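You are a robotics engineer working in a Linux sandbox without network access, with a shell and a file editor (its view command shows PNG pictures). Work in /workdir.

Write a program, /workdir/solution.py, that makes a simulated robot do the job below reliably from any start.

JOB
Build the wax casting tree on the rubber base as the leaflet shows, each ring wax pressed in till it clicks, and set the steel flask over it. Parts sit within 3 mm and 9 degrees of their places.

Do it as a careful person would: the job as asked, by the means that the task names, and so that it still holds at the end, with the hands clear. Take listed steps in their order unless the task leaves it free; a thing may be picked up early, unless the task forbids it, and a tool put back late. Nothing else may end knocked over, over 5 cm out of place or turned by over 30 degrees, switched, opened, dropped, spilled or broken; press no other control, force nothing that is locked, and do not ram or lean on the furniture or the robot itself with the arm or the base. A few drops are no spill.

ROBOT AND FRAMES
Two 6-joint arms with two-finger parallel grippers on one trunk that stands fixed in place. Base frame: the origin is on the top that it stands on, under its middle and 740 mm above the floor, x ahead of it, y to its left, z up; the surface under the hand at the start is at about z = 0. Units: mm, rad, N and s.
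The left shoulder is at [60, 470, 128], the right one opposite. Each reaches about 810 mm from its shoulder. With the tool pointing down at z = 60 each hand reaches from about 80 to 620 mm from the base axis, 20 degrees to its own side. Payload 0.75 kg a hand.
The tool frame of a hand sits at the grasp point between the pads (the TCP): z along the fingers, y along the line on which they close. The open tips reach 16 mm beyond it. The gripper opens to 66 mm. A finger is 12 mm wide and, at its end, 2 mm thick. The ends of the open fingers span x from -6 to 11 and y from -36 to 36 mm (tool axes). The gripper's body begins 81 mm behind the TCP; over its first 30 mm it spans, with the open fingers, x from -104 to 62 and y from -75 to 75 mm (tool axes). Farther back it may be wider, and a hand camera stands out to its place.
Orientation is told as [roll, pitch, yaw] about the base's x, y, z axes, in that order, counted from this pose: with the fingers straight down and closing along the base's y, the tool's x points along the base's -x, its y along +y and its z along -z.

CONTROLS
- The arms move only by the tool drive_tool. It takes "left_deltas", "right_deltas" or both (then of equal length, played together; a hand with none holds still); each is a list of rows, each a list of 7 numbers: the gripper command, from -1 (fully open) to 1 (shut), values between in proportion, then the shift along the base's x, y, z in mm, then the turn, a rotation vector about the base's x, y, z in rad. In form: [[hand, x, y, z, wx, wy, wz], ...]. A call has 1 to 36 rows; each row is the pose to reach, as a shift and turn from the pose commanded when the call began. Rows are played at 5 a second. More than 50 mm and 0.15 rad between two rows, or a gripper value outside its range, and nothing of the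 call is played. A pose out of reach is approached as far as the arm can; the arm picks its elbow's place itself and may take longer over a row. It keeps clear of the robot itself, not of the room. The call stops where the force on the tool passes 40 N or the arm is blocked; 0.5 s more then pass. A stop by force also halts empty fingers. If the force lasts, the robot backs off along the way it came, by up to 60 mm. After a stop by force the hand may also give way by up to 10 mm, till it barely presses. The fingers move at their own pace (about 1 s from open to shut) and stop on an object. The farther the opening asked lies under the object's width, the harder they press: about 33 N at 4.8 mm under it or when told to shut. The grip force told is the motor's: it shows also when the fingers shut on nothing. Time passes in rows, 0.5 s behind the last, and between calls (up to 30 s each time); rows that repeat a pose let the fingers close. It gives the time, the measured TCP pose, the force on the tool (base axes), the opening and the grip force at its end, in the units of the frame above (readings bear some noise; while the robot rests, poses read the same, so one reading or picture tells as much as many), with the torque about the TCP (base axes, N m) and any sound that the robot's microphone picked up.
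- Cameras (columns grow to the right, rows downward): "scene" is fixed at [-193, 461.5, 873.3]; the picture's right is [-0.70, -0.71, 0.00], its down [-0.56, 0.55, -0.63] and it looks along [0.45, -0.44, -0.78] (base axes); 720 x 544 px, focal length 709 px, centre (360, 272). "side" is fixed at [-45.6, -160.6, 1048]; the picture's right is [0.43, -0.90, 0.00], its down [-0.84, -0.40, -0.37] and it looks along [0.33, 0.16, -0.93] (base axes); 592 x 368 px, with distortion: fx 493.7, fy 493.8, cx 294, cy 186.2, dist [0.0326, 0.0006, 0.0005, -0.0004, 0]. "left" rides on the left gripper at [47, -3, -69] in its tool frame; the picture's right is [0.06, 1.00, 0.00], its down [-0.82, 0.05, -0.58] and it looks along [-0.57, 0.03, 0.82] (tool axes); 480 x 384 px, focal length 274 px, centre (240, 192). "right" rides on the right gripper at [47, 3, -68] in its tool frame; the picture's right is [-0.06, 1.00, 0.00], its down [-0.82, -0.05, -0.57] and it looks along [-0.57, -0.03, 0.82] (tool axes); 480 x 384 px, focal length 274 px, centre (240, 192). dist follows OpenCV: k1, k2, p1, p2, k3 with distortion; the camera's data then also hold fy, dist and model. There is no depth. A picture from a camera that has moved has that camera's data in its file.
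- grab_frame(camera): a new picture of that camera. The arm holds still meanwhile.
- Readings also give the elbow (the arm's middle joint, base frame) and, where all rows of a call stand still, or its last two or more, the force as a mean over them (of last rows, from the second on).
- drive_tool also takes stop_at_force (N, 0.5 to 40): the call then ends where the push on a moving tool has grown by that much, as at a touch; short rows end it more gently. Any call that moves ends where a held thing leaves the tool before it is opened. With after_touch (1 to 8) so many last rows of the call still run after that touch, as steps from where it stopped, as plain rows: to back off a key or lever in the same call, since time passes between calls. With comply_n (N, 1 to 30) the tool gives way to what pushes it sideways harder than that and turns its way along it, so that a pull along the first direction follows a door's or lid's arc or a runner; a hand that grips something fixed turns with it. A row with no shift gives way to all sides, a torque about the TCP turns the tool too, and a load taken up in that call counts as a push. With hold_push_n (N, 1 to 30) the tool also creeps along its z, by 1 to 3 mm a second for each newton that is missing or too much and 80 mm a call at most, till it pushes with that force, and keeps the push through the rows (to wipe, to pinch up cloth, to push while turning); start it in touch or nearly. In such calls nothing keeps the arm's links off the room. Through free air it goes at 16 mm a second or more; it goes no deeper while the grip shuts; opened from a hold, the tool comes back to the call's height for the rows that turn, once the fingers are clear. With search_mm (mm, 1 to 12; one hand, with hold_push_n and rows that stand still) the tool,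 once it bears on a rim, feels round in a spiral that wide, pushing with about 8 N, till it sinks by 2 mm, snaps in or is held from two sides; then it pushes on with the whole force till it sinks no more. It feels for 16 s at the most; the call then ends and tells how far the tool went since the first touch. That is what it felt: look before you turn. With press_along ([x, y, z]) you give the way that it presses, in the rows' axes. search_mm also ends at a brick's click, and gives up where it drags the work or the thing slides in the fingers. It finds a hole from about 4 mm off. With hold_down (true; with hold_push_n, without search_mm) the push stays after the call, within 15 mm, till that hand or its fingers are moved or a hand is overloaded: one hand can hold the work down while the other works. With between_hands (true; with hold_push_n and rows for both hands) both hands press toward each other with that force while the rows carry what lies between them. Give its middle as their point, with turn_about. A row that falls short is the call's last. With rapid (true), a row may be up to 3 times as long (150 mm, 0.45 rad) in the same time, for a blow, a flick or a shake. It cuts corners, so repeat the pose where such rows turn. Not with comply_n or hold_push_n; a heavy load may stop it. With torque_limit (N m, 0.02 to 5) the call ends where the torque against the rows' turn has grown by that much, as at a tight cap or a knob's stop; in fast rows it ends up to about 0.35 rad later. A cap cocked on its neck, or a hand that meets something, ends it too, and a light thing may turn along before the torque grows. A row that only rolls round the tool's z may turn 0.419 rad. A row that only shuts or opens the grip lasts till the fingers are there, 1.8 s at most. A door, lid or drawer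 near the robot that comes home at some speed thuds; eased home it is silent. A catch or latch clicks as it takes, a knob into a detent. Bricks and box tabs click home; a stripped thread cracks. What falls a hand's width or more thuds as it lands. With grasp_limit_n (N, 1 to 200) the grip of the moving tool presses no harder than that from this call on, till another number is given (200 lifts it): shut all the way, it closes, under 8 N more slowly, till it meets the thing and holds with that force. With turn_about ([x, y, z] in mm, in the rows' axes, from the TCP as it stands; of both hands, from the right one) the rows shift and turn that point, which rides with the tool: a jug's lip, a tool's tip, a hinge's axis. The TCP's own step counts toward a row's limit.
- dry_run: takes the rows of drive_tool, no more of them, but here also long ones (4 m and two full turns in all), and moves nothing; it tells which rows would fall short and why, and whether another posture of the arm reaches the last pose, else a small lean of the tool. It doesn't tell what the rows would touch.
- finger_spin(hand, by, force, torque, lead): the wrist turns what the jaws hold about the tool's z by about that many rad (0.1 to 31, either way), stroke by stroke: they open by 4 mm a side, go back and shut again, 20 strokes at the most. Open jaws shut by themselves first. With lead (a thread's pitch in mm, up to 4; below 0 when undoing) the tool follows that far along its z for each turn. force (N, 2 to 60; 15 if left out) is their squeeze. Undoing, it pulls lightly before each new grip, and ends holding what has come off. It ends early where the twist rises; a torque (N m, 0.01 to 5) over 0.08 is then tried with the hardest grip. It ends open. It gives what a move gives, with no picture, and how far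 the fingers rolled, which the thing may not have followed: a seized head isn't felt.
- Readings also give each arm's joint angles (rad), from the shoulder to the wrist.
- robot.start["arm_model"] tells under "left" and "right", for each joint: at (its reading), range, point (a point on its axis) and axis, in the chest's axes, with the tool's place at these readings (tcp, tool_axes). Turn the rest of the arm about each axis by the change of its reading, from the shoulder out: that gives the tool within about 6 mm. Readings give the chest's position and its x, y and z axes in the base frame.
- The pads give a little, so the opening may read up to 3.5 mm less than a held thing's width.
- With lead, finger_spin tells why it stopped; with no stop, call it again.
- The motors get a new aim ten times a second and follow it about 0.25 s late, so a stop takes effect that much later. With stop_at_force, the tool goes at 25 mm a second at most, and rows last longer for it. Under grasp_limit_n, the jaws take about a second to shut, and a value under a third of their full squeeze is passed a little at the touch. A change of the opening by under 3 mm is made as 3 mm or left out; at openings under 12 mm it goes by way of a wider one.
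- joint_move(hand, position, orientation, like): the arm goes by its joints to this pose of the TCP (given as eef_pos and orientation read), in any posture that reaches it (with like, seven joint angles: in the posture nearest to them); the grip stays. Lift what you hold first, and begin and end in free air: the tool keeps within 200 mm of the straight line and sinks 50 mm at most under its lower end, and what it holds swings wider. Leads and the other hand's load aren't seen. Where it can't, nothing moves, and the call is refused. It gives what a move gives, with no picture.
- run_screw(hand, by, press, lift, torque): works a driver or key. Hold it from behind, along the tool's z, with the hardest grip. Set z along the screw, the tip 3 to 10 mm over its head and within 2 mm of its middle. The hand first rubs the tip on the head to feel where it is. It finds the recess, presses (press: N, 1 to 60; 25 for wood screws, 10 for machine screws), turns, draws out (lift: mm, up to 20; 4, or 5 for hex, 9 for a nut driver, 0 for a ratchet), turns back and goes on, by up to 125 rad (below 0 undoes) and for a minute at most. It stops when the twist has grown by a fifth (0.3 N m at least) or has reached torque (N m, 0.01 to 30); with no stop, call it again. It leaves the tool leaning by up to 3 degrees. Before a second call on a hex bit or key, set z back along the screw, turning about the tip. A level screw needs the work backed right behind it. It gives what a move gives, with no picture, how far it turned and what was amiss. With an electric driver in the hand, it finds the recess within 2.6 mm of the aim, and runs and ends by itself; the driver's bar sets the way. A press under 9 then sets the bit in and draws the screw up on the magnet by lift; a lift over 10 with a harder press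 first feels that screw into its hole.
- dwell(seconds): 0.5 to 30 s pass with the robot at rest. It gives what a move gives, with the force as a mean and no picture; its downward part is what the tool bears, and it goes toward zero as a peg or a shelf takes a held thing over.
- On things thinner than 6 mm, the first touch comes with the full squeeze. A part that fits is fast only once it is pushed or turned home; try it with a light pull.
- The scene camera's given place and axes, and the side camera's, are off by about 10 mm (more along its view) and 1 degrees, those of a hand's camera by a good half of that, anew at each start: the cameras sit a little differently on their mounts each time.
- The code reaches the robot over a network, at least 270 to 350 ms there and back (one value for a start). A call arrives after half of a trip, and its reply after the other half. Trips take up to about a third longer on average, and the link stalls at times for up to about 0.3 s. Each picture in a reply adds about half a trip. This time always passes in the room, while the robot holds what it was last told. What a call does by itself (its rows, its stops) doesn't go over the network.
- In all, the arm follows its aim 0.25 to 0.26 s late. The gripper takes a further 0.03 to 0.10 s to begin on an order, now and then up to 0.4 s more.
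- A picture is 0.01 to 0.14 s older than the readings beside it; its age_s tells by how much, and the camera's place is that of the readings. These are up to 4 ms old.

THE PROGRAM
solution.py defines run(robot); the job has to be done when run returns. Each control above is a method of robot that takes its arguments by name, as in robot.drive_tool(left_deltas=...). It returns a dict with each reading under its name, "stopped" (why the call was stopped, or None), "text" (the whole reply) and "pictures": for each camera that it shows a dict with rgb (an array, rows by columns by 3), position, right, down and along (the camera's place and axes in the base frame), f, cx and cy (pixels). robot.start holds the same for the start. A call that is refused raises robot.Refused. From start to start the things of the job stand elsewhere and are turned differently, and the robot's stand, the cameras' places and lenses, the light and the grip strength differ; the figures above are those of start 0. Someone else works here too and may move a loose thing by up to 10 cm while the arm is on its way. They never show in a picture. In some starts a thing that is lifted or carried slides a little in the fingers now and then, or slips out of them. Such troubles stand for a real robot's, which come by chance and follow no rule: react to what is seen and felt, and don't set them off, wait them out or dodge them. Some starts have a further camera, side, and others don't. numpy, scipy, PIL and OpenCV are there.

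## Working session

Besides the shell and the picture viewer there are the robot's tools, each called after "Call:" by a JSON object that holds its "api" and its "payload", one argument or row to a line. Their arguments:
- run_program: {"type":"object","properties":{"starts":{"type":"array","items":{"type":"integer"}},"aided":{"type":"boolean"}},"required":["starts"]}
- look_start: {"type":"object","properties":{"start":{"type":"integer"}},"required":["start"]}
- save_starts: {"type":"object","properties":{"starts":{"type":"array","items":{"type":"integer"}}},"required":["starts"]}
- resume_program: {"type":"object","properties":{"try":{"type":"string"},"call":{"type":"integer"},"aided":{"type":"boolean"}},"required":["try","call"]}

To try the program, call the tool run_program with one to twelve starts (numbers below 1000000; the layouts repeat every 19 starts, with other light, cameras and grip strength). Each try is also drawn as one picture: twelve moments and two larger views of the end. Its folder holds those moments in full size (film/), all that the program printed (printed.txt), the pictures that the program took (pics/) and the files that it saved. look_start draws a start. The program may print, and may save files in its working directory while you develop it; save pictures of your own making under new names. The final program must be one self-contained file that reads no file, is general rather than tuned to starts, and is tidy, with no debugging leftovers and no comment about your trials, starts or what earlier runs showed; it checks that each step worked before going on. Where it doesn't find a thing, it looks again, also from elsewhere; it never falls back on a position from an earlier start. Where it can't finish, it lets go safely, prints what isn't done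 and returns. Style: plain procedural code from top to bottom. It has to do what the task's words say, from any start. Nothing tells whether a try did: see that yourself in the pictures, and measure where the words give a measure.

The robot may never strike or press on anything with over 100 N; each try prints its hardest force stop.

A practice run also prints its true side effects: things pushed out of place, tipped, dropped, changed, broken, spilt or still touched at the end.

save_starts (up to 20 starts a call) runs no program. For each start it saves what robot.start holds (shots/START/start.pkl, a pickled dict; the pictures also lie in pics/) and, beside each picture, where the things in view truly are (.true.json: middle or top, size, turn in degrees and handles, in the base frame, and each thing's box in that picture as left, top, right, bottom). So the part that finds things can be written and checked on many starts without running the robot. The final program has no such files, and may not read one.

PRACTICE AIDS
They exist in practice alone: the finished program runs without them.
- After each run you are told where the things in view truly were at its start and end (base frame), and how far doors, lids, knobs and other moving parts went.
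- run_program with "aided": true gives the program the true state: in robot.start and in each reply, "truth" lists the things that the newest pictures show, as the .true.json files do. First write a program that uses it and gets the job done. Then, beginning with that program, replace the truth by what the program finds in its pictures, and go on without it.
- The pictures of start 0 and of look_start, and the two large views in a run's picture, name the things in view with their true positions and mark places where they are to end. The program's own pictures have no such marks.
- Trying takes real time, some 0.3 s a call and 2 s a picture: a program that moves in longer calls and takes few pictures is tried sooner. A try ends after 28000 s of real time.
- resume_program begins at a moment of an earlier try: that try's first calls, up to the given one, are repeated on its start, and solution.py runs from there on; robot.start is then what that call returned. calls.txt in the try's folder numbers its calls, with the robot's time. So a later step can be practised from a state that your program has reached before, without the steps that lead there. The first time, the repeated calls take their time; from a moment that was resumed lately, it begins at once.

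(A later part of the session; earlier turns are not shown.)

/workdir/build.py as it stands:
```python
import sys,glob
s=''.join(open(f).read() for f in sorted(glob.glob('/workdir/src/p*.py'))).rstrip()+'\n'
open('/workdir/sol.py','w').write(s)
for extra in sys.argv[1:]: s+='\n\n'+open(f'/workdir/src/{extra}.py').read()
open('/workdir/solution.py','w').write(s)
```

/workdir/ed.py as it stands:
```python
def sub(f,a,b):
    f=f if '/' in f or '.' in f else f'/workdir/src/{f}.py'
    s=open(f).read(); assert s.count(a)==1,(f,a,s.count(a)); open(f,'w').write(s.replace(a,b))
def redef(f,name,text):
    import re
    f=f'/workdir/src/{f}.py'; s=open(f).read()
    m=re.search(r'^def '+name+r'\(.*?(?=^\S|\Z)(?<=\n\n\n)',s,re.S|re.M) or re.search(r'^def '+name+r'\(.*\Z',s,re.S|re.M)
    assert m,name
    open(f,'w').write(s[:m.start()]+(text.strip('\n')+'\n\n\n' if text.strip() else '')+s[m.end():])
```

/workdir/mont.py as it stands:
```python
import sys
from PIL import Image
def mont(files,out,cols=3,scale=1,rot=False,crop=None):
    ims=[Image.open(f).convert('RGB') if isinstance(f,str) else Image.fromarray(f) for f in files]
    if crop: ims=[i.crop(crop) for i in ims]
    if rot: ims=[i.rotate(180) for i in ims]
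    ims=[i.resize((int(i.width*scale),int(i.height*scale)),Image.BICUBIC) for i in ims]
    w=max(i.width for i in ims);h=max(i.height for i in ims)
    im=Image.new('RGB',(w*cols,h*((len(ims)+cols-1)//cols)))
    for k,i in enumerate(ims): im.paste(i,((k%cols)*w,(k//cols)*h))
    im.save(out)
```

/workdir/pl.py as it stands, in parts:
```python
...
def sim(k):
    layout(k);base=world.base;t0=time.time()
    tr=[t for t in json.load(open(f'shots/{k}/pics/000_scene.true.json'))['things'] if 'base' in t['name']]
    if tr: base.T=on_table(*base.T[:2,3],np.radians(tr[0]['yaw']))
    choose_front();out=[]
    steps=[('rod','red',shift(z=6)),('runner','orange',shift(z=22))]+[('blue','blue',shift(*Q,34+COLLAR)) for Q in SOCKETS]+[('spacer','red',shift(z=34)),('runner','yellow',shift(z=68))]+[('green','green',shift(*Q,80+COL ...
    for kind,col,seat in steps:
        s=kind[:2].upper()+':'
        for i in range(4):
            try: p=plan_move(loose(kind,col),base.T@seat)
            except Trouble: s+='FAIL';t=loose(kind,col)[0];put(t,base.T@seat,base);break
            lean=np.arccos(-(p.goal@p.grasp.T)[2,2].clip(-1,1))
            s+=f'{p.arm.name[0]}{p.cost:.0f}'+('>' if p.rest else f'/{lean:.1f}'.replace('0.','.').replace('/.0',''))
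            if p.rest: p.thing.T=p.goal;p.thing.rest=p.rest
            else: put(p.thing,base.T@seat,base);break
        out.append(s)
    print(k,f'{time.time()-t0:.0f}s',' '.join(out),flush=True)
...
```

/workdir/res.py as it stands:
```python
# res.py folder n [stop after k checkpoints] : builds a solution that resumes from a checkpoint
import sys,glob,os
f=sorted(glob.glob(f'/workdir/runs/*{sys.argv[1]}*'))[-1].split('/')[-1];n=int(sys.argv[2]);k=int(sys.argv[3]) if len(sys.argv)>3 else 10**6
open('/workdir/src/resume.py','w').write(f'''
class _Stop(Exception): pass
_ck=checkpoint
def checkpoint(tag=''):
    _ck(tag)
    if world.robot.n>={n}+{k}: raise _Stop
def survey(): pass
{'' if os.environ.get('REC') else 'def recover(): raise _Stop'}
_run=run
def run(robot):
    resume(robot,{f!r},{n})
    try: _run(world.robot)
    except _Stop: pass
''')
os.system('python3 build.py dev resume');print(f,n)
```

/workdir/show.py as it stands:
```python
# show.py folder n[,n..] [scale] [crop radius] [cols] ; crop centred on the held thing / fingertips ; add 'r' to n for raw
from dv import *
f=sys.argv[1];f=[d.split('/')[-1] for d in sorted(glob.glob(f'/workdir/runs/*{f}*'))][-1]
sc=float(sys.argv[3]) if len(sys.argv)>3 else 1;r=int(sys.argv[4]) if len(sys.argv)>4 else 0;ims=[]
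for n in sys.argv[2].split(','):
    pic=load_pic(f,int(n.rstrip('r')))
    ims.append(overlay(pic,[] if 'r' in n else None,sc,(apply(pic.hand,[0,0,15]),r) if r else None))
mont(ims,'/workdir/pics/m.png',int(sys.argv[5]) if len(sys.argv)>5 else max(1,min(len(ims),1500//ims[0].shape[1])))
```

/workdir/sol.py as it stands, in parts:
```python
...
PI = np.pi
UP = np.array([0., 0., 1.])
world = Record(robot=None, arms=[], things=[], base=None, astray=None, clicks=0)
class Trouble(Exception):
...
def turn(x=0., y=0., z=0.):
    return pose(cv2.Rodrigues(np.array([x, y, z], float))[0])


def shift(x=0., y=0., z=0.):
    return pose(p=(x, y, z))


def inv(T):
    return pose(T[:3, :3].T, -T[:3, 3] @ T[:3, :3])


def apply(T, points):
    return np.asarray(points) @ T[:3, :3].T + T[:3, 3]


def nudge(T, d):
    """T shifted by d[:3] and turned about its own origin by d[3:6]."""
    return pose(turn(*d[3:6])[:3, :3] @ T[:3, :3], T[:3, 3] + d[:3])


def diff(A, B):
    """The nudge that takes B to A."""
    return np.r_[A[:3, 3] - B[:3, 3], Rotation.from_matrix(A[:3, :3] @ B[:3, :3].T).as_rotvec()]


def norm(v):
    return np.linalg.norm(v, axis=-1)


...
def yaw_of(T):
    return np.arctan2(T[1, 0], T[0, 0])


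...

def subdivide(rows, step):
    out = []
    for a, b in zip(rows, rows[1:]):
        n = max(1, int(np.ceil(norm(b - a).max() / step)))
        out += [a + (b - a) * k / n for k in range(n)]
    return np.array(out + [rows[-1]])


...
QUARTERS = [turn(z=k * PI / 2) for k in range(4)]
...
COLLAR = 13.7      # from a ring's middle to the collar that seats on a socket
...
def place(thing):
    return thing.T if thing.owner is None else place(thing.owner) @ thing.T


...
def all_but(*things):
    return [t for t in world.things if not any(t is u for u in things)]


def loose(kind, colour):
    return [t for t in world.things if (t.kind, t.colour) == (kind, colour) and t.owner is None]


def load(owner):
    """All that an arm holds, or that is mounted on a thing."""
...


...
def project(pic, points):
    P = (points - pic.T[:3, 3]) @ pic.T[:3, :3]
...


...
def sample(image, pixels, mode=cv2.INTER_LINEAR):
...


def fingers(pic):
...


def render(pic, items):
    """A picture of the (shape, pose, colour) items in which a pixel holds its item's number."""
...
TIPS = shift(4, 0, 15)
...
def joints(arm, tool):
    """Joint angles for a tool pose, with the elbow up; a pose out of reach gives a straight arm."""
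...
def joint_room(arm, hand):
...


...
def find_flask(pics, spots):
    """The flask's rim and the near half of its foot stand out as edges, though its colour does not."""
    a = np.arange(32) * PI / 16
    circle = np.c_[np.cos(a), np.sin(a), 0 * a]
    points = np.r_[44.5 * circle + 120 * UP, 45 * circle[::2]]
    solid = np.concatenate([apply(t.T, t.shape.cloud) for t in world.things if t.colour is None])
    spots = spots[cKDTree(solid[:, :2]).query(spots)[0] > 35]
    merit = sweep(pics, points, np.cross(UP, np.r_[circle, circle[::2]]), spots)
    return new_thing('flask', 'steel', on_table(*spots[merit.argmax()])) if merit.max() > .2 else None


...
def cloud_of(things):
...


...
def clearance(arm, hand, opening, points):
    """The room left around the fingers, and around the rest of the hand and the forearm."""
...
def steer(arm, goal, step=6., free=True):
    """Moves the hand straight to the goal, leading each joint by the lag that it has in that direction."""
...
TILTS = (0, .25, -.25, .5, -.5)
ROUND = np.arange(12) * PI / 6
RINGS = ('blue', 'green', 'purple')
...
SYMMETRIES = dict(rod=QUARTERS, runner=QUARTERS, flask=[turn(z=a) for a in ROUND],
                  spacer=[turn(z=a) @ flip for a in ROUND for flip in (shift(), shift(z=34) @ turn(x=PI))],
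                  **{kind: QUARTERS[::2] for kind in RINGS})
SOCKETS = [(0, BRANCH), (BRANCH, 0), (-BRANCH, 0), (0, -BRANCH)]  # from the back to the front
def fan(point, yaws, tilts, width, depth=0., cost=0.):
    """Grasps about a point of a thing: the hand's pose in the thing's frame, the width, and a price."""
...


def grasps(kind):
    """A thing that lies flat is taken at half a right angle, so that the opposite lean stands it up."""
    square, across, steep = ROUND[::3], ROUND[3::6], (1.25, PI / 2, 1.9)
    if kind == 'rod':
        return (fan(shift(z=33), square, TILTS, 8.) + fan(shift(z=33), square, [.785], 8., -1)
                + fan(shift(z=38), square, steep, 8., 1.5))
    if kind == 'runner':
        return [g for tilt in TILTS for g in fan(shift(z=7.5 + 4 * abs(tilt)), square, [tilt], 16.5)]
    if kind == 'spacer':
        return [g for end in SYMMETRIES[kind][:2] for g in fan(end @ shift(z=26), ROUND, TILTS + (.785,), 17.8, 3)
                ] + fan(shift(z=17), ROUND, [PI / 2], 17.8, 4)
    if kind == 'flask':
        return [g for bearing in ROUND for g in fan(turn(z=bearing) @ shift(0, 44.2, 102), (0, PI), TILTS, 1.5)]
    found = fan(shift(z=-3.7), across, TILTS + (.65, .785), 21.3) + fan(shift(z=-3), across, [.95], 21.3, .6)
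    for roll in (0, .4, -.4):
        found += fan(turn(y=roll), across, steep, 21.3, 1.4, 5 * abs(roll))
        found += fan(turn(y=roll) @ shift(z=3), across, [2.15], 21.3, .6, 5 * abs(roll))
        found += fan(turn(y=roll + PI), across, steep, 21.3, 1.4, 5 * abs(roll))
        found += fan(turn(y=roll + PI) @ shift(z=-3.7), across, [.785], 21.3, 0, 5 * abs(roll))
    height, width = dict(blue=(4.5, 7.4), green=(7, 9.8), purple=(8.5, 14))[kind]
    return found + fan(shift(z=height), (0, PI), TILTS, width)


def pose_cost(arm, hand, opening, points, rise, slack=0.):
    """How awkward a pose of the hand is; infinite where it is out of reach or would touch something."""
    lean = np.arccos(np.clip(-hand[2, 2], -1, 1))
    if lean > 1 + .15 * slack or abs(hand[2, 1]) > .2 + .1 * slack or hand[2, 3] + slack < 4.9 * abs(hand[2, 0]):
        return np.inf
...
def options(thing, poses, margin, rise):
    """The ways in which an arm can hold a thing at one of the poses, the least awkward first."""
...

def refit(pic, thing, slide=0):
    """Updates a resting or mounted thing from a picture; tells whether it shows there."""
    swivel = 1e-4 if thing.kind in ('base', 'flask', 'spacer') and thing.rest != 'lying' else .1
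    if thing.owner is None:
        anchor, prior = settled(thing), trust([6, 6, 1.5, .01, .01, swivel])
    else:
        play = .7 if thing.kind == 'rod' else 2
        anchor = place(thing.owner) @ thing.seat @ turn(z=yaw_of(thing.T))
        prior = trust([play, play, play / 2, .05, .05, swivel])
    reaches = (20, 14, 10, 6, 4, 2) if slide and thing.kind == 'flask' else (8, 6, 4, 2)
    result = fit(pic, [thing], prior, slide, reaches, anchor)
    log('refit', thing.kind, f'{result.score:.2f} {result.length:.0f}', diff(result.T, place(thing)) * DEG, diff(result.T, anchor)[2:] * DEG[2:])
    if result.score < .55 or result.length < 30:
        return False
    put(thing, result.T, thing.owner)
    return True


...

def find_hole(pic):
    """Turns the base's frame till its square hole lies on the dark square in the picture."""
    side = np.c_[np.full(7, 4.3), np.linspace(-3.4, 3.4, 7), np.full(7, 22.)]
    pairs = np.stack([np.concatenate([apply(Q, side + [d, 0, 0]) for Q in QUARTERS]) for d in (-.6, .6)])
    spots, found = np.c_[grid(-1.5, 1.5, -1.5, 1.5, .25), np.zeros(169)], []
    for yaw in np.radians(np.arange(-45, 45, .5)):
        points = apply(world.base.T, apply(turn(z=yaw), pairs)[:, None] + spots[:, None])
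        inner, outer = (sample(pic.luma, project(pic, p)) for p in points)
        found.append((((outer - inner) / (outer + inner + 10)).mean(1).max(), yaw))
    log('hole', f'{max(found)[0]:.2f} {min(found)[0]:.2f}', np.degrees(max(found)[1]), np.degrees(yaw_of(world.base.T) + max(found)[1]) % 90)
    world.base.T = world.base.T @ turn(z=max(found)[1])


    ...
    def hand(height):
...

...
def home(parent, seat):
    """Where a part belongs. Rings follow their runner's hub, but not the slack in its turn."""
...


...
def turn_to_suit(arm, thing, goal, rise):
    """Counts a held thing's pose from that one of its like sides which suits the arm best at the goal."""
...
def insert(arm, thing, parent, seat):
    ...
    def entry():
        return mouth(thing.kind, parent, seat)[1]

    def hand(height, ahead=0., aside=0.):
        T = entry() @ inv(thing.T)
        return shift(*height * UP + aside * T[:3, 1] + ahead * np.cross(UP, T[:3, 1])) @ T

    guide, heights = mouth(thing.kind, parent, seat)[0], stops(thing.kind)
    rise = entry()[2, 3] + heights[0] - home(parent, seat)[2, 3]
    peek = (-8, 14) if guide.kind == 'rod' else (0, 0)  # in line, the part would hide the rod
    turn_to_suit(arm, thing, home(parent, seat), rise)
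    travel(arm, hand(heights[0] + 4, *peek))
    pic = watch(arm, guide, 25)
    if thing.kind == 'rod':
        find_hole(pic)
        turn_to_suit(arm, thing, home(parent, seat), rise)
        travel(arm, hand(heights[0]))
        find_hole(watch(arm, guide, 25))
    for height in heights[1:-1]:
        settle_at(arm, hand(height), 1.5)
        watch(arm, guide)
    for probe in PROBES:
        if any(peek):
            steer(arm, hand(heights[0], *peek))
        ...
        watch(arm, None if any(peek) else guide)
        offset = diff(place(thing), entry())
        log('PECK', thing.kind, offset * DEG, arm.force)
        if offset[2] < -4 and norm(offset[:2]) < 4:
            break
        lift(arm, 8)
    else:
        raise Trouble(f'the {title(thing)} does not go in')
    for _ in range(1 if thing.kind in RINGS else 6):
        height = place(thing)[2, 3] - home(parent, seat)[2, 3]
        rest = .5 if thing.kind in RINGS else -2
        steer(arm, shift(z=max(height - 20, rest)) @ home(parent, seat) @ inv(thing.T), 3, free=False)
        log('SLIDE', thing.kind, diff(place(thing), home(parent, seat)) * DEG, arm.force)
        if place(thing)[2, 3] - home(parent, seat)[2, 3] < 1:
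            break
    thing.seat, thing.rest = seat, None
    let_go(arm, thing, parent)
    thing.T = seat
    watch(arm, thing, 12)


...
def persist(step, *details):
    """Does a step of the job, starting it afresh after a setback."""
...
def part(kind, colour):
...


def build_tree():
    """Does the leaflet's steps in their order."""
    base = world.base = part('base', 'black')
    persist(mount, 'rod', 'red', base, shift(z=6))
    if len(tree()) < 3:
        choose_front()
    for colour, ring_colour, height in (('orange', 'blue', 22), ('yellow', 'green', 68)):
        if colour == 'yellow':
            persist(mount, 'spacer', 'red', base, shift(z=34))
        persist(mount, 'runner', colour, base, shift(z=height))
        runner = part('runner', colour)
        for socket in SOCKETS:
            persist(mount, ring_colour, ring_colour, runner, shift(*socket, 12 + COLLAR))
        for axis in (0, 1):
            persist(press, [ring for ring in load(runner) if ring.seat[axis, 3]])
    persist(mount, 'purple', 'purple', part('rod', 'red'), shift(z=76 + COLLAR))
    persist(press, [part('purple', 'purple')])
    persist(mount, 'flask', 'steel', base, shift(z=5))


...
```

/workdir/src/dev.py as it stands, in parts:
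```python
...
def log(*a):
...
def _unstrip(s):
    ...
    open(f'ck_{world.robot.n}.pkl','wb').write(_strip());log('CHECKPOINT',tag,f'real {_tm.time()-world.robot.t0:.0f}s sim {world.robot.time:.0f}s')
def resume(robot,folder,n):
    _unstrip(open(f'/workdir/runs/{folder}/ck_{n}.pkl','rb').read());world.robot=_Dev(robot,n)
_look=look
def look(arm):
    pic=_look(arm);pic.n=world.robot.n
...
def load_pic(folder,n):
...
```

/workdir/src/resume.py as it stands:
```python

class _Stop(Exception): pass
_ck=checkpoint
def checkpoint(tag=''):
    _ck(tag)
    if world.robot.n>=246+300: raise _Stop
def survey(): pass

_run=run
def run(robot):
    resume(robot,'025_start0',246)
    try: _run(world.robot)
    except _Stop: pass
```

View /workdir/pics/m.png

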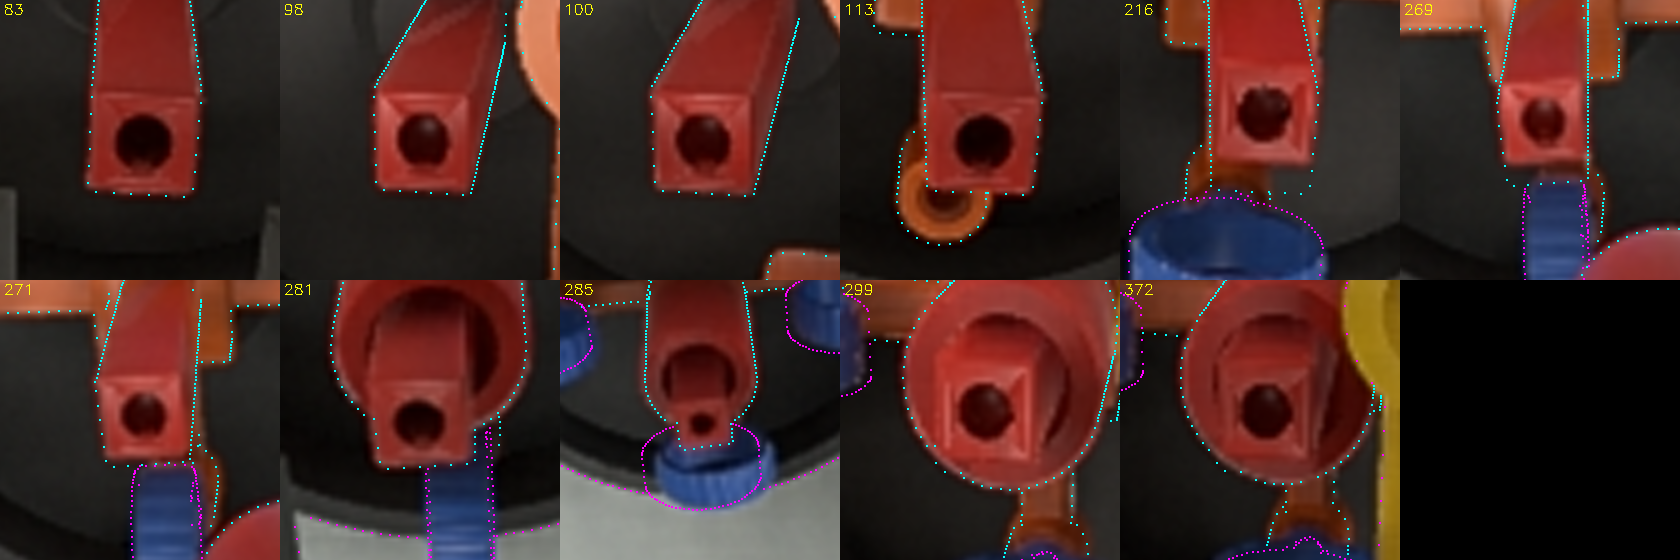

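```bash
cd /workdir && cat > /tmp/e.py <<'EOF'
from ed import *
redef('p7','find_hole','')
sub('p7','def refit(pic, thing, slide=0):','''def find_opening(pic, frames, edge, spread):
    """Near these frames, the pose at which an edge is darkest inside and brightest outside, with that contrast."""
    hiding = fingers(pic) + [(t.shape, place(t), t.colour) for t in load(pic.arm)]
    clear = cv2.erode((render(pic, hiding) == 0).astype(np.uint8), np.ones((5, 5)), borderValue=0)
    poses = (np.array(frames)[:, None] @ [shift(*spot) for spot in spread * grid(-1, 1, -1, 1, .25 / spread)]).reshape(-1, 4, 4)
    sides = [project(pic, (edge + d * edge / norm(edge).min()) @ poses[:, :3, :3].swapaxes(1, 2) + poses[:, None, :3, 3])
             for d in (-.55, .55)]
    shown = np.minimum(*[sample(clear, pixels, cv2.INTER_NEAREST) for pixels in sides])
    inner, outer = (sample(pic.luma, pixels) for pixels in sides)
    merit = (np.tanh(2 * (outer - inner) / (outer + inner + 10)) * shown).sum(1) / (shown.sum(1) + 4)
    best = poses[merit.argmax()]
    near = (merit > .9 * merit.max()) & (abs(poses - best).max((1, 2)) < 1) & (poses[:, :3, 0] @ best[:3, 0] > .9)
    if not near.any():
        return best, 0.
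    return nudge(best, np.average([diff(T, best) for T in poses[near]], 0, merit[near] - .9 * merit.max())), merit.max()


def find_hole(pic):
    """Turns the base's frame till its square hole lies on the dark square in the picture."""
    base, side = world.base, np.c_[np.full(9, 4.3), np.linspace(-3.6, 3.6, 9), np.zeros(9)]
    frames = [base.T @ shift(z=22) @ turn(z=yaw) for yaw in np.radians(np.arange(-55, 56))]
    hole, contrast = find_opening(pic, frames, np.concatenate([apply(Q, side) for Q in QUARTERS]), 1.5)
    log('hole', f'{contrast:.2f}', diff(hole, frames[55]) * DEG, np.degrees(yaw_of(hole)) % 90)
    base.T = base.T @ turn(z=(yaw_of(inv(base.T) @ hole) + PI / 4) % (PI / 2) - PI / 4)


def find_socket(pic, frame, spread):
    return find_opening(pic, [frame], 2.1 * circle(24), spread)


def refit_rod(pic, rod):
    """The mounted rod leans in its hole; the dark socket in its top shows which way."""
    plumb = place(rod.owner) @ rod.seat
    top, contrast = find_socket(pic, plumb @ shift(z=76), 4.5)
    x, y, _ = apply(inv(plumb), top[:3, 3]) / 76
    log('refit rod', f'{contrast:.2f}', np.r_[x, y] * 76)
    if contrast > .3:
        rod.T = rod.seat @ turn(-y, x)
    return contrast > .3


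def refit(pic, thing, slide=0):''')
sub('p7',"""    swivel = 1e-4 if""","""    if thing.kind == 'rod' and thing.owner:
        return refit_rod(pic, thing)
    swivel = 1e-4 if""")
sub('p7',"play = .7 if thing.kind == 'rod' else 2","play = .7 if thing.kind == 'spacer' else 2")
sub('p4',"""    a = np.arange(32) * PI / 16
    circle = np.c_[np.cos(a), np.sin(a), 0 * a]
    points = np.r_[44.5 * circle + 120 * UP, 45 * circle[::2]]""","""    points = np.r_[44.5 * circle(32) + 120 * UP, 45 * circle(16)]""")
sub('p4',"np.r_[circle, circle[::2]]","np.r_[circle(32), circle(16)]")
redef('p4','grid','')
sub('p1',"def subdivide(","""def circle(count):
    a = np.arange(count) * 2 * PI / count
    return np.c_[np.cos(a), np.sin(a), 0 * a]


def grid(x0, x1, y0, y1, step):
    return np.mgrid[x0:x1 + 1e-6:step, y0:y1 + 1e-6:step].reshape(2, -1).T


def subdivide(""")
redef('p6','grasps','''
def grasps(kind):
    """Deep grasps come cheaper. What lies flat is taken at half a right angle, so that the opposite lean stands it up."""
    square, across, steep = ROUND[::3], ROUND[3::6], (1.25, PI / 2, 1.9)
    if kind == 'rod':
        return (fan(shift(z=33), square, TILTS, 8.) + fan(shift(z=33), square, [.785], 8., -1)
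                + fan(shift(z=38), square, steep, 8., 1.5))
    if kind == 'runner':
        return [g for tilt in TILTS for g in fan(shift(z=2.2 + 5 * abs(tilt)), square + PI / 4, [tilt], 23.4)]
    if kind == 'spacer':
        return [g for end in SYMMETRIES[kind][:2] for z in (20, 26)
                for g in fan(end @ shift(z=z), ROUND, TILTS + (.785,), 17.8, 3, (z - 20) / 3)
                ] + fan(shift(z=17), ROUND, [PI / 2], 17.8, 6)
    if kind == 'flask':
        return [g for bearing in ROUND for g in fan(turn(z=bearing) @ shift(0, 44.2, 102), (0, PI), TILTS, 1.5)]
    found = fan(shift(z=-3.7), across, TILTS, 21.3, 4.5) + fan(shift(z=-3.7), across, TILTS + (.65, .785), 21.3, 0, 2)
    found += fan(shift(z=-3), across, [.95], 21.3, .6, 2)
    for roll in (0, .4, -.4):
        price = 2 + 5 * abs(roll)
        found += fan(turn(y=roll) @ shift(z=3), across, [2.15], 21.3, .6, price)
        found += fan(turn(y=roll + PI) @ shift(z=-3.7), across, [.785], 21.3, 0, price)
        for side in (roll, roll + PI):
            found += fan(turn(y=side), across, steep, 21.3, 1.4, price)
            found += fan(turn(y=side) @ shift(x=9.2), across, [PI / 2], 2.8, 1.8, price + 12)
    height, width = dict(blue=(-3, 7.4), green=(2, 9.8), purple=(5, 14))[kind]
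    return found + fan(shift(z=height), (0, PI), TILTS, width)
''')
sub('p8',"persist(mount, 'spacer', 'red', base, shift(z=34))","persist(mount, 'spacer', 'red', part('rod', 'red'), shift(z=28))")
sub('p8',"""    peek = (-8, 14) if guide.kind == 'rod' else (0, 0)  # in line, the part would hide the rod
    turn_to_suit(arm, thing, home(parent, seat), rise)
""","""    turn_to_suit(arm, thing, home(parent, seat), rise)
    peek = (0, 0)
    if thing.kind in ('runner', 'spacer'):  # in line, these would hide the rod
        sight = (hand(0) @ arm.camera - entry())[:3, 3]
        peek = (min(heights[0] * sight @ np.cross(hand(0)[:3, 1], -UP) / sight[2] - 20, -1), 0)
""")
sub('p8',"""    for _ in range(1 if thing.kind in RINGS else 6):
        height = place(thing)[2, 3] - home(parent, seat)[2, 3]
        rest = .5 if thing.kind in RINGS else -2
        steer(arm, shift(z=max(height - 20, rest)) @ home(parent, seat) @ inv(thing.T), 3, free=False)
        log('SLIDE', thing.kind, diff(place(thing), home(parent, seat)) * DEG, arm.force)
        if place(thing)[2, 3] - home(parent, seat)[2, 3] < 1:
            break
""","""    for _ in range(6):
        height = place(thing)[2, 3] - home(parent, seat)[2, 3]
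        if height < (3 if thing.kind in RINGS else 1):
            break
        steer(arm, shift(z=max(height - 20, -2)) @ home(parent, seat) @ inv(thing.T), 3, free=False)
        log('SLIDE', thing.kind, diff(place(thing), home(parent, seat)) * DEG, arm.force)
""")
sub('dev',"def resume(robot,folder,n):\n    _unstrip(open(f'/workdir/runs/{folder}/ck_{n}.pkl','rb').read());","def resume(robot,folder,n):\n    _unstrip(open(f'/workdir/runs/{folder}/ck_{n}.pkl','rb').read());sp=part('spacer','red')\n    if sp.owner is not None and sp.owner is world.base: sp.owner=part('rod','red');sp.T=sp.seat=shift(z=28)\n    ")
sub('pl.py',"base.T@seat)\n","base.T@seat,dict(rod=42,runner=108-seat[2,3],spacer=74,flask=130).get(kind,33))\n")
EOF
PYTHONPATH=. python3 /tmp/e.py; python3 res.py 026 285 400; cat > t1.py <<'EOF'
from dv import *
load_pic('026_start0',285)
for k,c in (('runner','yellow'),('green','green'),('purple','purple')):
  for t in loose(k,c)[:1]:
    for w in options(t,[t.T],12,35)[:8]: print(k,w.arm.name,f'{w.cost:.1f}',w.grasp.width,w.grasp.T[:3,2],np.array(clearance(w.arm,t.T@w.grasp.T,w.grasp.width+.5,cloud_of([t]))),(t.T@w.grasp.T)[2,3])
EOF
python3 t1.py
```

```text
026_start0 285
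runner left 1.5 23.4 [ 0. -0. -1.] [ 0.64 54.  ] 2.2
runner left 1.5 23.4 [ 0.  0. -1.] [ 0.64 54.  ] 2.2
runner left 1.5 23.4 [-0. -0. -1.] [ 0.64 54.  ] 2.2
runner left 2.4 23.4 [-0.17 -0.17 -0.97] [ 0.5 54. ] 3.45
runner left 2.6 23.4 [ 0.17  0.17 -0.97] [ 0.5 54. ] 3.45
runner left 2.7 23.4 [-0.17  0.17 -0.97] [ 0.5 54. ] 3.45
runner left 2.9 23.4 [-0.17 -0.17 -0.97] [ 0.5 54. ] 3.45
runner left 3.0 23.4 [ 0.17  0.17 -0.97] [ 0.5 54. ] 3.45
green right 5.0 21.3 [ 0. -1.  0.] [ 1.4 54. ] 3.1018057984341834
green right 5.3 21.3 [-0. -1. -0.] [ 1.4 54. ] 3.1018057984341834
green right 5.9 21.3 [ 0.   -0.95 -0.32] [ 0.95 54.  ] 3.1539078987155813
green right 6.2 21.3 [-0.   -0.95 -0.32] [ 0.97 54.  ] 3.150720745087753
green right 6.8 21.3 [ 0. -1. -0.] [ 1.37 54.  ] 3.1018057984341834
green left 6.8 21.3 [ 0.   -0.95 -0.32] [ 0.95 54.  ] 3.1539078987155813
green right 6.8 21.3 [-0. -1.  0.] [ 1.37 54.  ] 3.1018057984341834
green right 6.9 21.3 [ 0. -1.  0.] [ 0.94 54.  ] 3.1018057984341834
purple right 5.6 21.3 [-0. -1. -0.] [ 1.4 54. ] 4.013853615527951
purple right 6.9 21.3 [-0.   -0.95  0.32] [ 0.95 54.  ] 4.15180439652654
purple right 7.4 21.3 [ 0. -1. -0.] [ 1.37 54.  ] 4.013853615527951
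purple right 7.6 21.3 [-0.   -0.95 -0.32] [ 0.97 54.  ] 4.02261883009663
purple right 7.9 21.3 [ 0.13 -0.95 -0.3 ] [ 0.84 54.  ] 4.029788511596341
purple right 7.9 21.3 [-0. -1.  0.] [ 1.37 54.  ] 4.013853615527951
purple right 8.0 21.3 [ 0.12 -0.95 -0.29] [ 0.99 54.  ] 4.027509067642585
purple right 8.8 21.3 [ 0.   -0.95 -0.32] [ 0.95 54.  ] 4.024774713126476
```

Call:
{"api": "resume_program", "payload": {
  "try": "026_start0",
  "call": 285,
  "aided": true
}}

```text
start 0: the program ran to its end; ended at 636 s after 78 calls; force stops 0; side effects: none; picture: runs/027_start0/film.png
truly, at the start (base frame, mm): rubber sprue base middle [222.0, 23.0, 11.0], turned -16.0 degrees; red sprue rod middle [360.0, 120.0, 42.0], turned -90.0 degrees; orange wax runner middle [100.0, 189.0, 6.0], turned 65.0 degrees; red wax spacer middle [405.0, -145.0, 17.0], turned 177.0 degrees; yellow wax runner middle [442.0, 409.0, 6.0], turned -158.0 degrees; steel casting flask middle [372.0, -364.0, 60.0], turned -162.0 degrees; blue ring wax middle [270.0, 310.0, 25.0], turned 0.0 degrees; blue ring wax middle [270.0, 270.0, 25.0], turned 0.0 degrees; blue ring wax middle [270.0, 230.0, 25.0], turned 0.0 degrees; blue ring wax middle [270.0, 190.0, 25.0], turned 0.0 degrees; green ring wax middle [247.0, -87.0, 4.0], turned 140.0 degrees; green ring wax middle [416.0, -50.0, 4.0], turned -109.0 degrees; green ring wax middle [116.0, -90.0, 4.0], turned 36.0 degrees; green ring wax middle [407.0, 3.0, 4.0], turned -64.0 degrees; purple ring wax middle [311.0, -221.0, 5.0], turned -68.0 degrees; casting leaflet middle [586.0, 73.0, 133.0], turned -84.0 degrees
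truly, at the end (base frame, mm): rubber sprue base middle [222.0, 22.0, 11.0], turned -15.0 degrees; red sprue rod middle [222.0, 22.0, 44.0], turned 75.0 degrees; orange wax runner middle [222.0, 22.0, 28.0], turned -15.0 degrees; red wax spacer middle [222.0, 22.0, 51.0], turned -159.0 degrees; yellow wax runner middle [223.0, 23.0, 74.0], turned 164.0 degrees; steel casting flask middle [372.0, -364.0, 60.0], turned -162.0 degrees; blue ring wax middle [229.0, 49.0, 43.0], turned -16.0 degrees; blue ring wax middle [195.0, 29.0, 43.0], turned 164.0 degrees; blue ring wax middle [214.0, -4.0, 43.0], turned -16.0 degrees; green ring wax middle [247.0, -87.0, 4.0], turned 140.0 degrees; green ring wax middle [216.0, -4.0, 91.0], turned -18.0 degrees; green ring wax middle [116.0, -90.0, 4.0], turned 36.0 degrees; green ring wax middle [196.0, 30.0, 91.0], turned -14.0 degrees; purple ring wax middle [311.0, -221.0, 5.0], turned -68.0 degrees; casting leaflet middle [586.0, 73.0, 133.0], turned -84.0 degrees
Setback: neither arm can bring the green to its place.
```

```bash
cd /workdir && cat > lg.sh <<'EOF'
# lg.sh run [from call] [to call] [all]
d=$(ls -d /workdir/runs/*$1* | tail -1)
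awk -v a=${2:-0} -v b=${3:-99999} '{n=substr($1,2)+0} n>=a&&n<=b' $d/log.txt | { if [ -z "$4" ]; then grep -Ev "refit [a-z]+ (0\.[7-9]|1\.)|refit rod 0\.[4-9]|held [a-z]+ (0\.[7-9]|1\.)"; else cat; fi; } | sed 's/  */ /g; s/\[ /[/g' | cut -c1-140
EOF
chmod +x lg.sh; ./lg.sh 027 286 | head -120
```

```text
#295 gripped runner 22.5 32.5 [-0.66 0.73 -0.67 0.04 -0.11 0.01]
#297 CHECKPOINT picked real 21s sim 518s
#308 PECK runner [-0.04 0.69 -7.63 0.92 0.18 0.11] [0.5 -1.2 4.2]
#309 SLIDE runner [0.49 -0.38 0.38 0.16 -0.03 0.07] [1.7 -4.4 12.3]
#312 CHECKPOINT mount real 59s sim 544s
#312 PLAN green left 18 None [218.72 -2.95 94.02] 21.3 [-0. -0.81 -0.58]
#322 gripped green 21.1 5.7 [0.46 0.24 0.23 0.04 0.41 0. ]
#324 CHECKPOINT picked real 80s sim 565s
#328 slid? 0.64 0.75 0.3
#328 held green 0.64 245 [0.3 0.04 -0.31 -0.27 1.42 0.01]
#333 slid? 0.64 0.66 0.3
#333 held green 0.64 250 [0.28 0.02 -0.31 -0.19 1.33 -0.05]
#333 PECK green [-0.58 -0.84 -7.76 0.2 -0.16 -0.02] [0.7 0.1 4.1]
#336 CHECKPOINT mount real 111s sim 586s
#336 PLAN green left 18 None [198.94 31.31 94.07] 21.3 [-0. -0.81 -0.58]
#350 gripped green 21.0 7.4 [-0.55 -0.31 0.98 0.17 -0.45 0.03]
#352 CHECKPOINT picked real 135s sim 614s
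#360 PECK green [-0.3 -0.39 -7.41 0.53 0.11 -0.08] [0.5 -1.3 4.3]
#363 CHECKPOINT mount real 164s sim 635s
#363 SETBACK neither arm can bring the green to its place
```

```bash
cd /workdir && cat >> dv.py <<'EOF'
def ck(run,n):
    f=sorted(glob.glob(f'/workdir/runs/*{run}*'))[-1];unstrip(open(f'{f}/ck_{n}.pkl','rb').read())
EOF
cat > t1.py <<'EOF'
from dv import *
ck('027',363)
run_=part('runner','yellow');seat=shift(*SOCKETS[2],12+COLLAR);H=home(run_,seat);print(H,np.degrees(yaw_of(H)))
for t in loose('green','green'):
    print(t.T[:3,3],len(options(t,[t.T],12,35)),[(w.arm.name,round(w.cost),w.grasp.T[:3,2].round(2)) for w in options(t,[H@S for S in SYMMETRIES['green']],0,33)])
pts=cloud_of(all_but(t))
for g in grasps('green'):
    if -.8<g.T[2,2]<-.5:
        h=H@g.T
        for a in world.arms: print(a.name,g.T[:3,2],f'{joint_room(a,h):.2f} {joint_room(a,shift(z=33)@h):.2f}',np.array(clearance(a,h,21.3,pts)),joints(a,h@inv(TIPS)),joints(a,shift(z=33)@h@inv(TIPS))[4])
EOF
python3 t1.py; python3 show.py 027 297,312,324,328,333,336 2 120 3
```

```text
[[ -0.97  -0.24  -0.   252.44]
 [  0.24  -0.97  -0.    18.03]
 [ -0.    -0.     1.    93.32]
 [  0.     0.     0.     1.  ]] 166.02471146541347
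[254.01 -82.67   4.5 ] 14 [('left', 2, array([ 0.,  0., -1.])), ('left', 2, array([-0.,  0., -1.])), ('right', 2, array([ 0.,  0., -1.])), ('right', 2, array([-0.,  0., -1.])), ('left', 3, array([ 0.,  0., -1.])), ('left', 3, array([-0., -0., -1.])), ('right', 3, array([ 0.,  0., -1.])), ('right', 3, array([-0., -0., -1.])), ('left', 3, array([-0.25,  0.  , -0.97])), ('left', 3, array([ 0.25, -0.  , -0.97])), ('right', 4, array([-0.25,  0.  , -0.97])), ('right', 4, array([ 0.25, -0.  , -0.97])), ('left', 4, array([ 0.25,  0.  , -0.97])), ('left', 4, array([-0.25,  0.  , -0.97])), ('right', 4, array([ 0.25,  0.  , -0.97])), ('right', 4, array([-0.25,  0.  , -0.97])), ('left', 4, array([-0.  , -0.25, -0.97])), ('left', 4, array([ 0.  ,  0.25, -0.97])), ('left', 5, array([ 0.  ,  0.25, -0.97])), ('left', 5, array([-0.  , -0.25, -0.97])), ('left', 5, array([ 0.,  0., -1.])), ('left', 5, array([-0., -0., -1.])), ('right', 5, array([ 0.  ,  0.25, -0.97])), ('right', 5, array([-0.  , -0.25, -0.97])), ('right', 5, array([ 0.,  0., -1.])), ('right', 5, array([-0., -0., -1.])), ('right', 5, array([-0.48,  0.  , -0.88])), ('right', 5, array([ 0.48, -0.  , -0.88])), ('left', 5, array([ 0.48, -0.  , -0.88])), ('left', 5, array([-0.48,  0.  , -0.88])), ('left', 5, array([-0.  , -0.48, -0.88])), ('left', 5, array([ 0.  ,  0.48, -0.88])), ('left', 6, array([-0.  , -0.25, -0.97])), ('left', 6, array([ 0.  ,  0.25, -0.97])), ('right', 6, array([-0.48,  0.  , -0.88])), ('right', 6, array([ 0.48,  0.  , -0.88])), ('left', 6, array([ 0.48,  0.  , -0.88])), ('left', 6, array([-0.48,  0.  , -0.88])), ('left', 6, array([-0.  , -0.25, -0.97])), ('left', 6, array([ 0.  ,  0.25, -0.97])), ('right', 6, array([ 0.  ,  0.25, -0.97])), ('right', 6, array([-0.  , -0.25, -0.97])), ('left', 6, array([-0.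  , -0.48, -0.88])), ('left', 6, array([ 0.  ,  0.48, -0.88])), ('left', 7, array([-0.  , -0.48, -0.88])), ('left', 7, array([ 0.  ,  0.48, -0.88])), ('left', 8, array([-0.  , -0.61, -0.8 ])), ('left', 8, array([ 0.  ,  0.61, -0.8 ])), ('left', 8, array([-0.  , -0.48, -0.88])), ('left', 8, array([ 0.  ,  0.48, -0.88])), ('left', 8, array([ 0.  ,  0.71, -0.71])), ('left', 8, array([-0.  , -0.71, -0.71])), ('left', 9, array([ 0.  ,  0.81, -0.58])), ('left', 9, array([-0.  , -0.81, -0.58])), ('right', 10, array([ 0.  ,  0.48, -0.88])), ('right', 10, array([-0.  , -0.48, -0.88])), ('right', 11, array([ 0.  ,  0.48, -0.88])), ('right', 11, array([-0.  , -0.48, -0.88]))]
[122.22 -92.24   4.5 ] 34 [('left', 2, array([ 0.,  0., -1.])), ('left', 2, array([-0.,  0., -1.])), ('right', 2, array([ 0.,  0., -1.])), ('right', 2, array([-0.,  0., -1.])), ('left', 3, array([ 0.,  0., -1.])), ('left', 3, array([-0., -0., -1.])), ('right', 3, array([ 0.,  0., -1.])), ('right', 3, array([-0., -0., -1.])), ('left', 3, array([-0.25,  0.  , -0.97])), ('left', 3, array([ 0.25, -0.  , -0.97])), ('right', 4, array([-0.25,  0.  , -0.97])), ('right', 4, array([ 0.25, -0.  , -0.97])), ('left', 4, array([ 0.25,  0.  , -0.97])), ('left', 4, array([-0.25,  0.  , -0.97])), ('right', 4, array([ 0.25,  0.  , -0.97])), ('right', 4, array([-0.25,  0.  , -0.97])), ('left', 4, array([-0.  , -0.25, -0.97])), ('left', 4, array([ 0.  ,  0.25, -0.97])), ('left', 5, array([ 0.  ,  0.25, -0.97])), ('left', 5, array([-0.  , -0.25, -0.97])), ('left', 5, array([ 0.,  0., -1.])), ('left', 5, array([-0., -0., -1.])), ('right', 5, array([ 0.  ,  0.25, -0.97])), ('right', 5, array([-0.  , -0.25, -0.97])), ('right', 5, array([ 0.,  0., -1.])), ('right', 5, array([-0., -0., -1.])), ('right', 5, array([-0.48,  0.  , -0.88])),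 ('right', 5, array([ 0.48, -0.  , -0.88])), ('left', 5, array([ 0.48, -0.  , -0.88])), ('left', 5, array([-0.48,  0.  , -0.88])), ('left', 5, array([-0.  , -0.48, -0.88])), ('left', 5, array([ 0.  ,  0.48, -0.88])), ('left', 6, array([-0.  , -0.25, -0.97])), ('left', 6, array([ 0.  ,  0.25, -0.97])), ('right', 6, array([-0.48,  0.  , -0.88])), ('right', 6, array([ 0.48,  0.  , -0.88])), ('left', 6, array([ 0.48,  0.  , -0.88])), ('left', 6, array([-0.48,  0.  , -0.88])), ('left', 6, array([-0.  , -0.25, -0.97])), ('left', 6, array([ 0.  ,  0.25, -0.97])), ('right', 6, array([ 0.  ,  0.25, -0.97])), ('right', 6, array([-0.  , -0.25, -0.97])), ('left', 6, array([-0.  , -0.48, -0.88])), ('left', 6, array([ 0.  ,  0.48, -0.88])), ('left', 7, array([-0.  , -0.48, -0.88])), ('left', 7, array([ 0.  ,  0.48, -0.88])), ('left', 8, array([-0.  , -0.61, -0.8 ])), ('left', 8, array([ 0.  ,  0.61, -0.8 ])), ('left', 8, array([-0.  , -0.48, -0.88])), ('left', 8, array([ 0.  ,  0.48, -0.88])), ('left', 8, array([ 0.  ,  0.71, -0.71])), ('left', 8, array([-0.  , -0.71, -0.71])), ('left', 9, array([ 0.  ,  0.81, -0.58])), ('left', 9, array([-0.  , -0.81, -0.58])), ('right', 10, array([ 0.  ,  0.48, -0.88])), ('right', 10, array([-0.  , -0.48, -0.88])), ('right', 11, array([ 0.  ,  0.48, -0.88])), ('right', 11, array([-0.  , -0.48, -0.88]))]
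left [-0.   -0.61 -0.8 ] -0.22 -0.22 [-2.74 54.  ] [-1.3   1.16  0.2   0.42  2.32  0.72] 2.370598288781391
right [-0.   -0.61 -0.8 ] 0.21 0.17 [-2.74 54.  ] [1.15 0.25 1.83 0.26 0.43 2.77] 0.5280964046060117
left [-0.   -0.71 -0.71] -0.25 -0.30 [-4.84 54.  ] [-1.32  1.2   0.2   0.52  2.4   0.76] 2.4421814190105513
right [-0.   -0.71 -0.71] 0.01 0.10 [-4.84 54.  ] [1.14 0.22 1.95 0.6  0.23 2.42] 0.3248674283435759
left [ 0.    0.61 -0.8 ] 0.50 0.57 [ 9.81 54.  ] [-0.96  0.25  1.83 -0.74  0.74 -1.82] 0.8209399410778709
right [ 0.    0.61 -0.8 ] -0.29 -0.33 [ 9.81 54.  ] [ 1.22  1.18  0.2  -0.1   2.41 -0.15] 2.458446927046111
left [ 0.    0.71 -0.71] 0.46 0.52 [ 9.31 54.  ] [-0.92  0.24  1.92 -1.01  0.71 -1.54] 0.764831658260317
right [ 0.    0.71 -0.71] -0.39 -0.43 [ 9.31 54.  ] [ 1.23  1.21  0.2  -0.12  2.51 -0.17] 2.557414058253919
left [-0.   -0.81 -0.58] -0.34 -0.38 [-6.88 40.26] [-1.34  1.25  0.2   0.66  2.48  0.85] 2.522225982945344
right [-0.   -0.81 -0.58] -0.04 -0.06 [-6.88 54.  ] [1.13 0.22 2.06 2.05 0.18 0.97] 0.16218582053197075
left [ 0.    0.81 -0.58] 0.49 0.52 [ 8.97 53.52] [-0.87  0.26  2.   -1.35  0.74 -1.19] 0.76503924841018
right [ 0.    0.81 -0.58] -0.51 -0.55 [ 8.97 36.37] [ 1.23  1.26  0.2  -0.16  2.63 -0.2 ] 2.6764748166316363
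```

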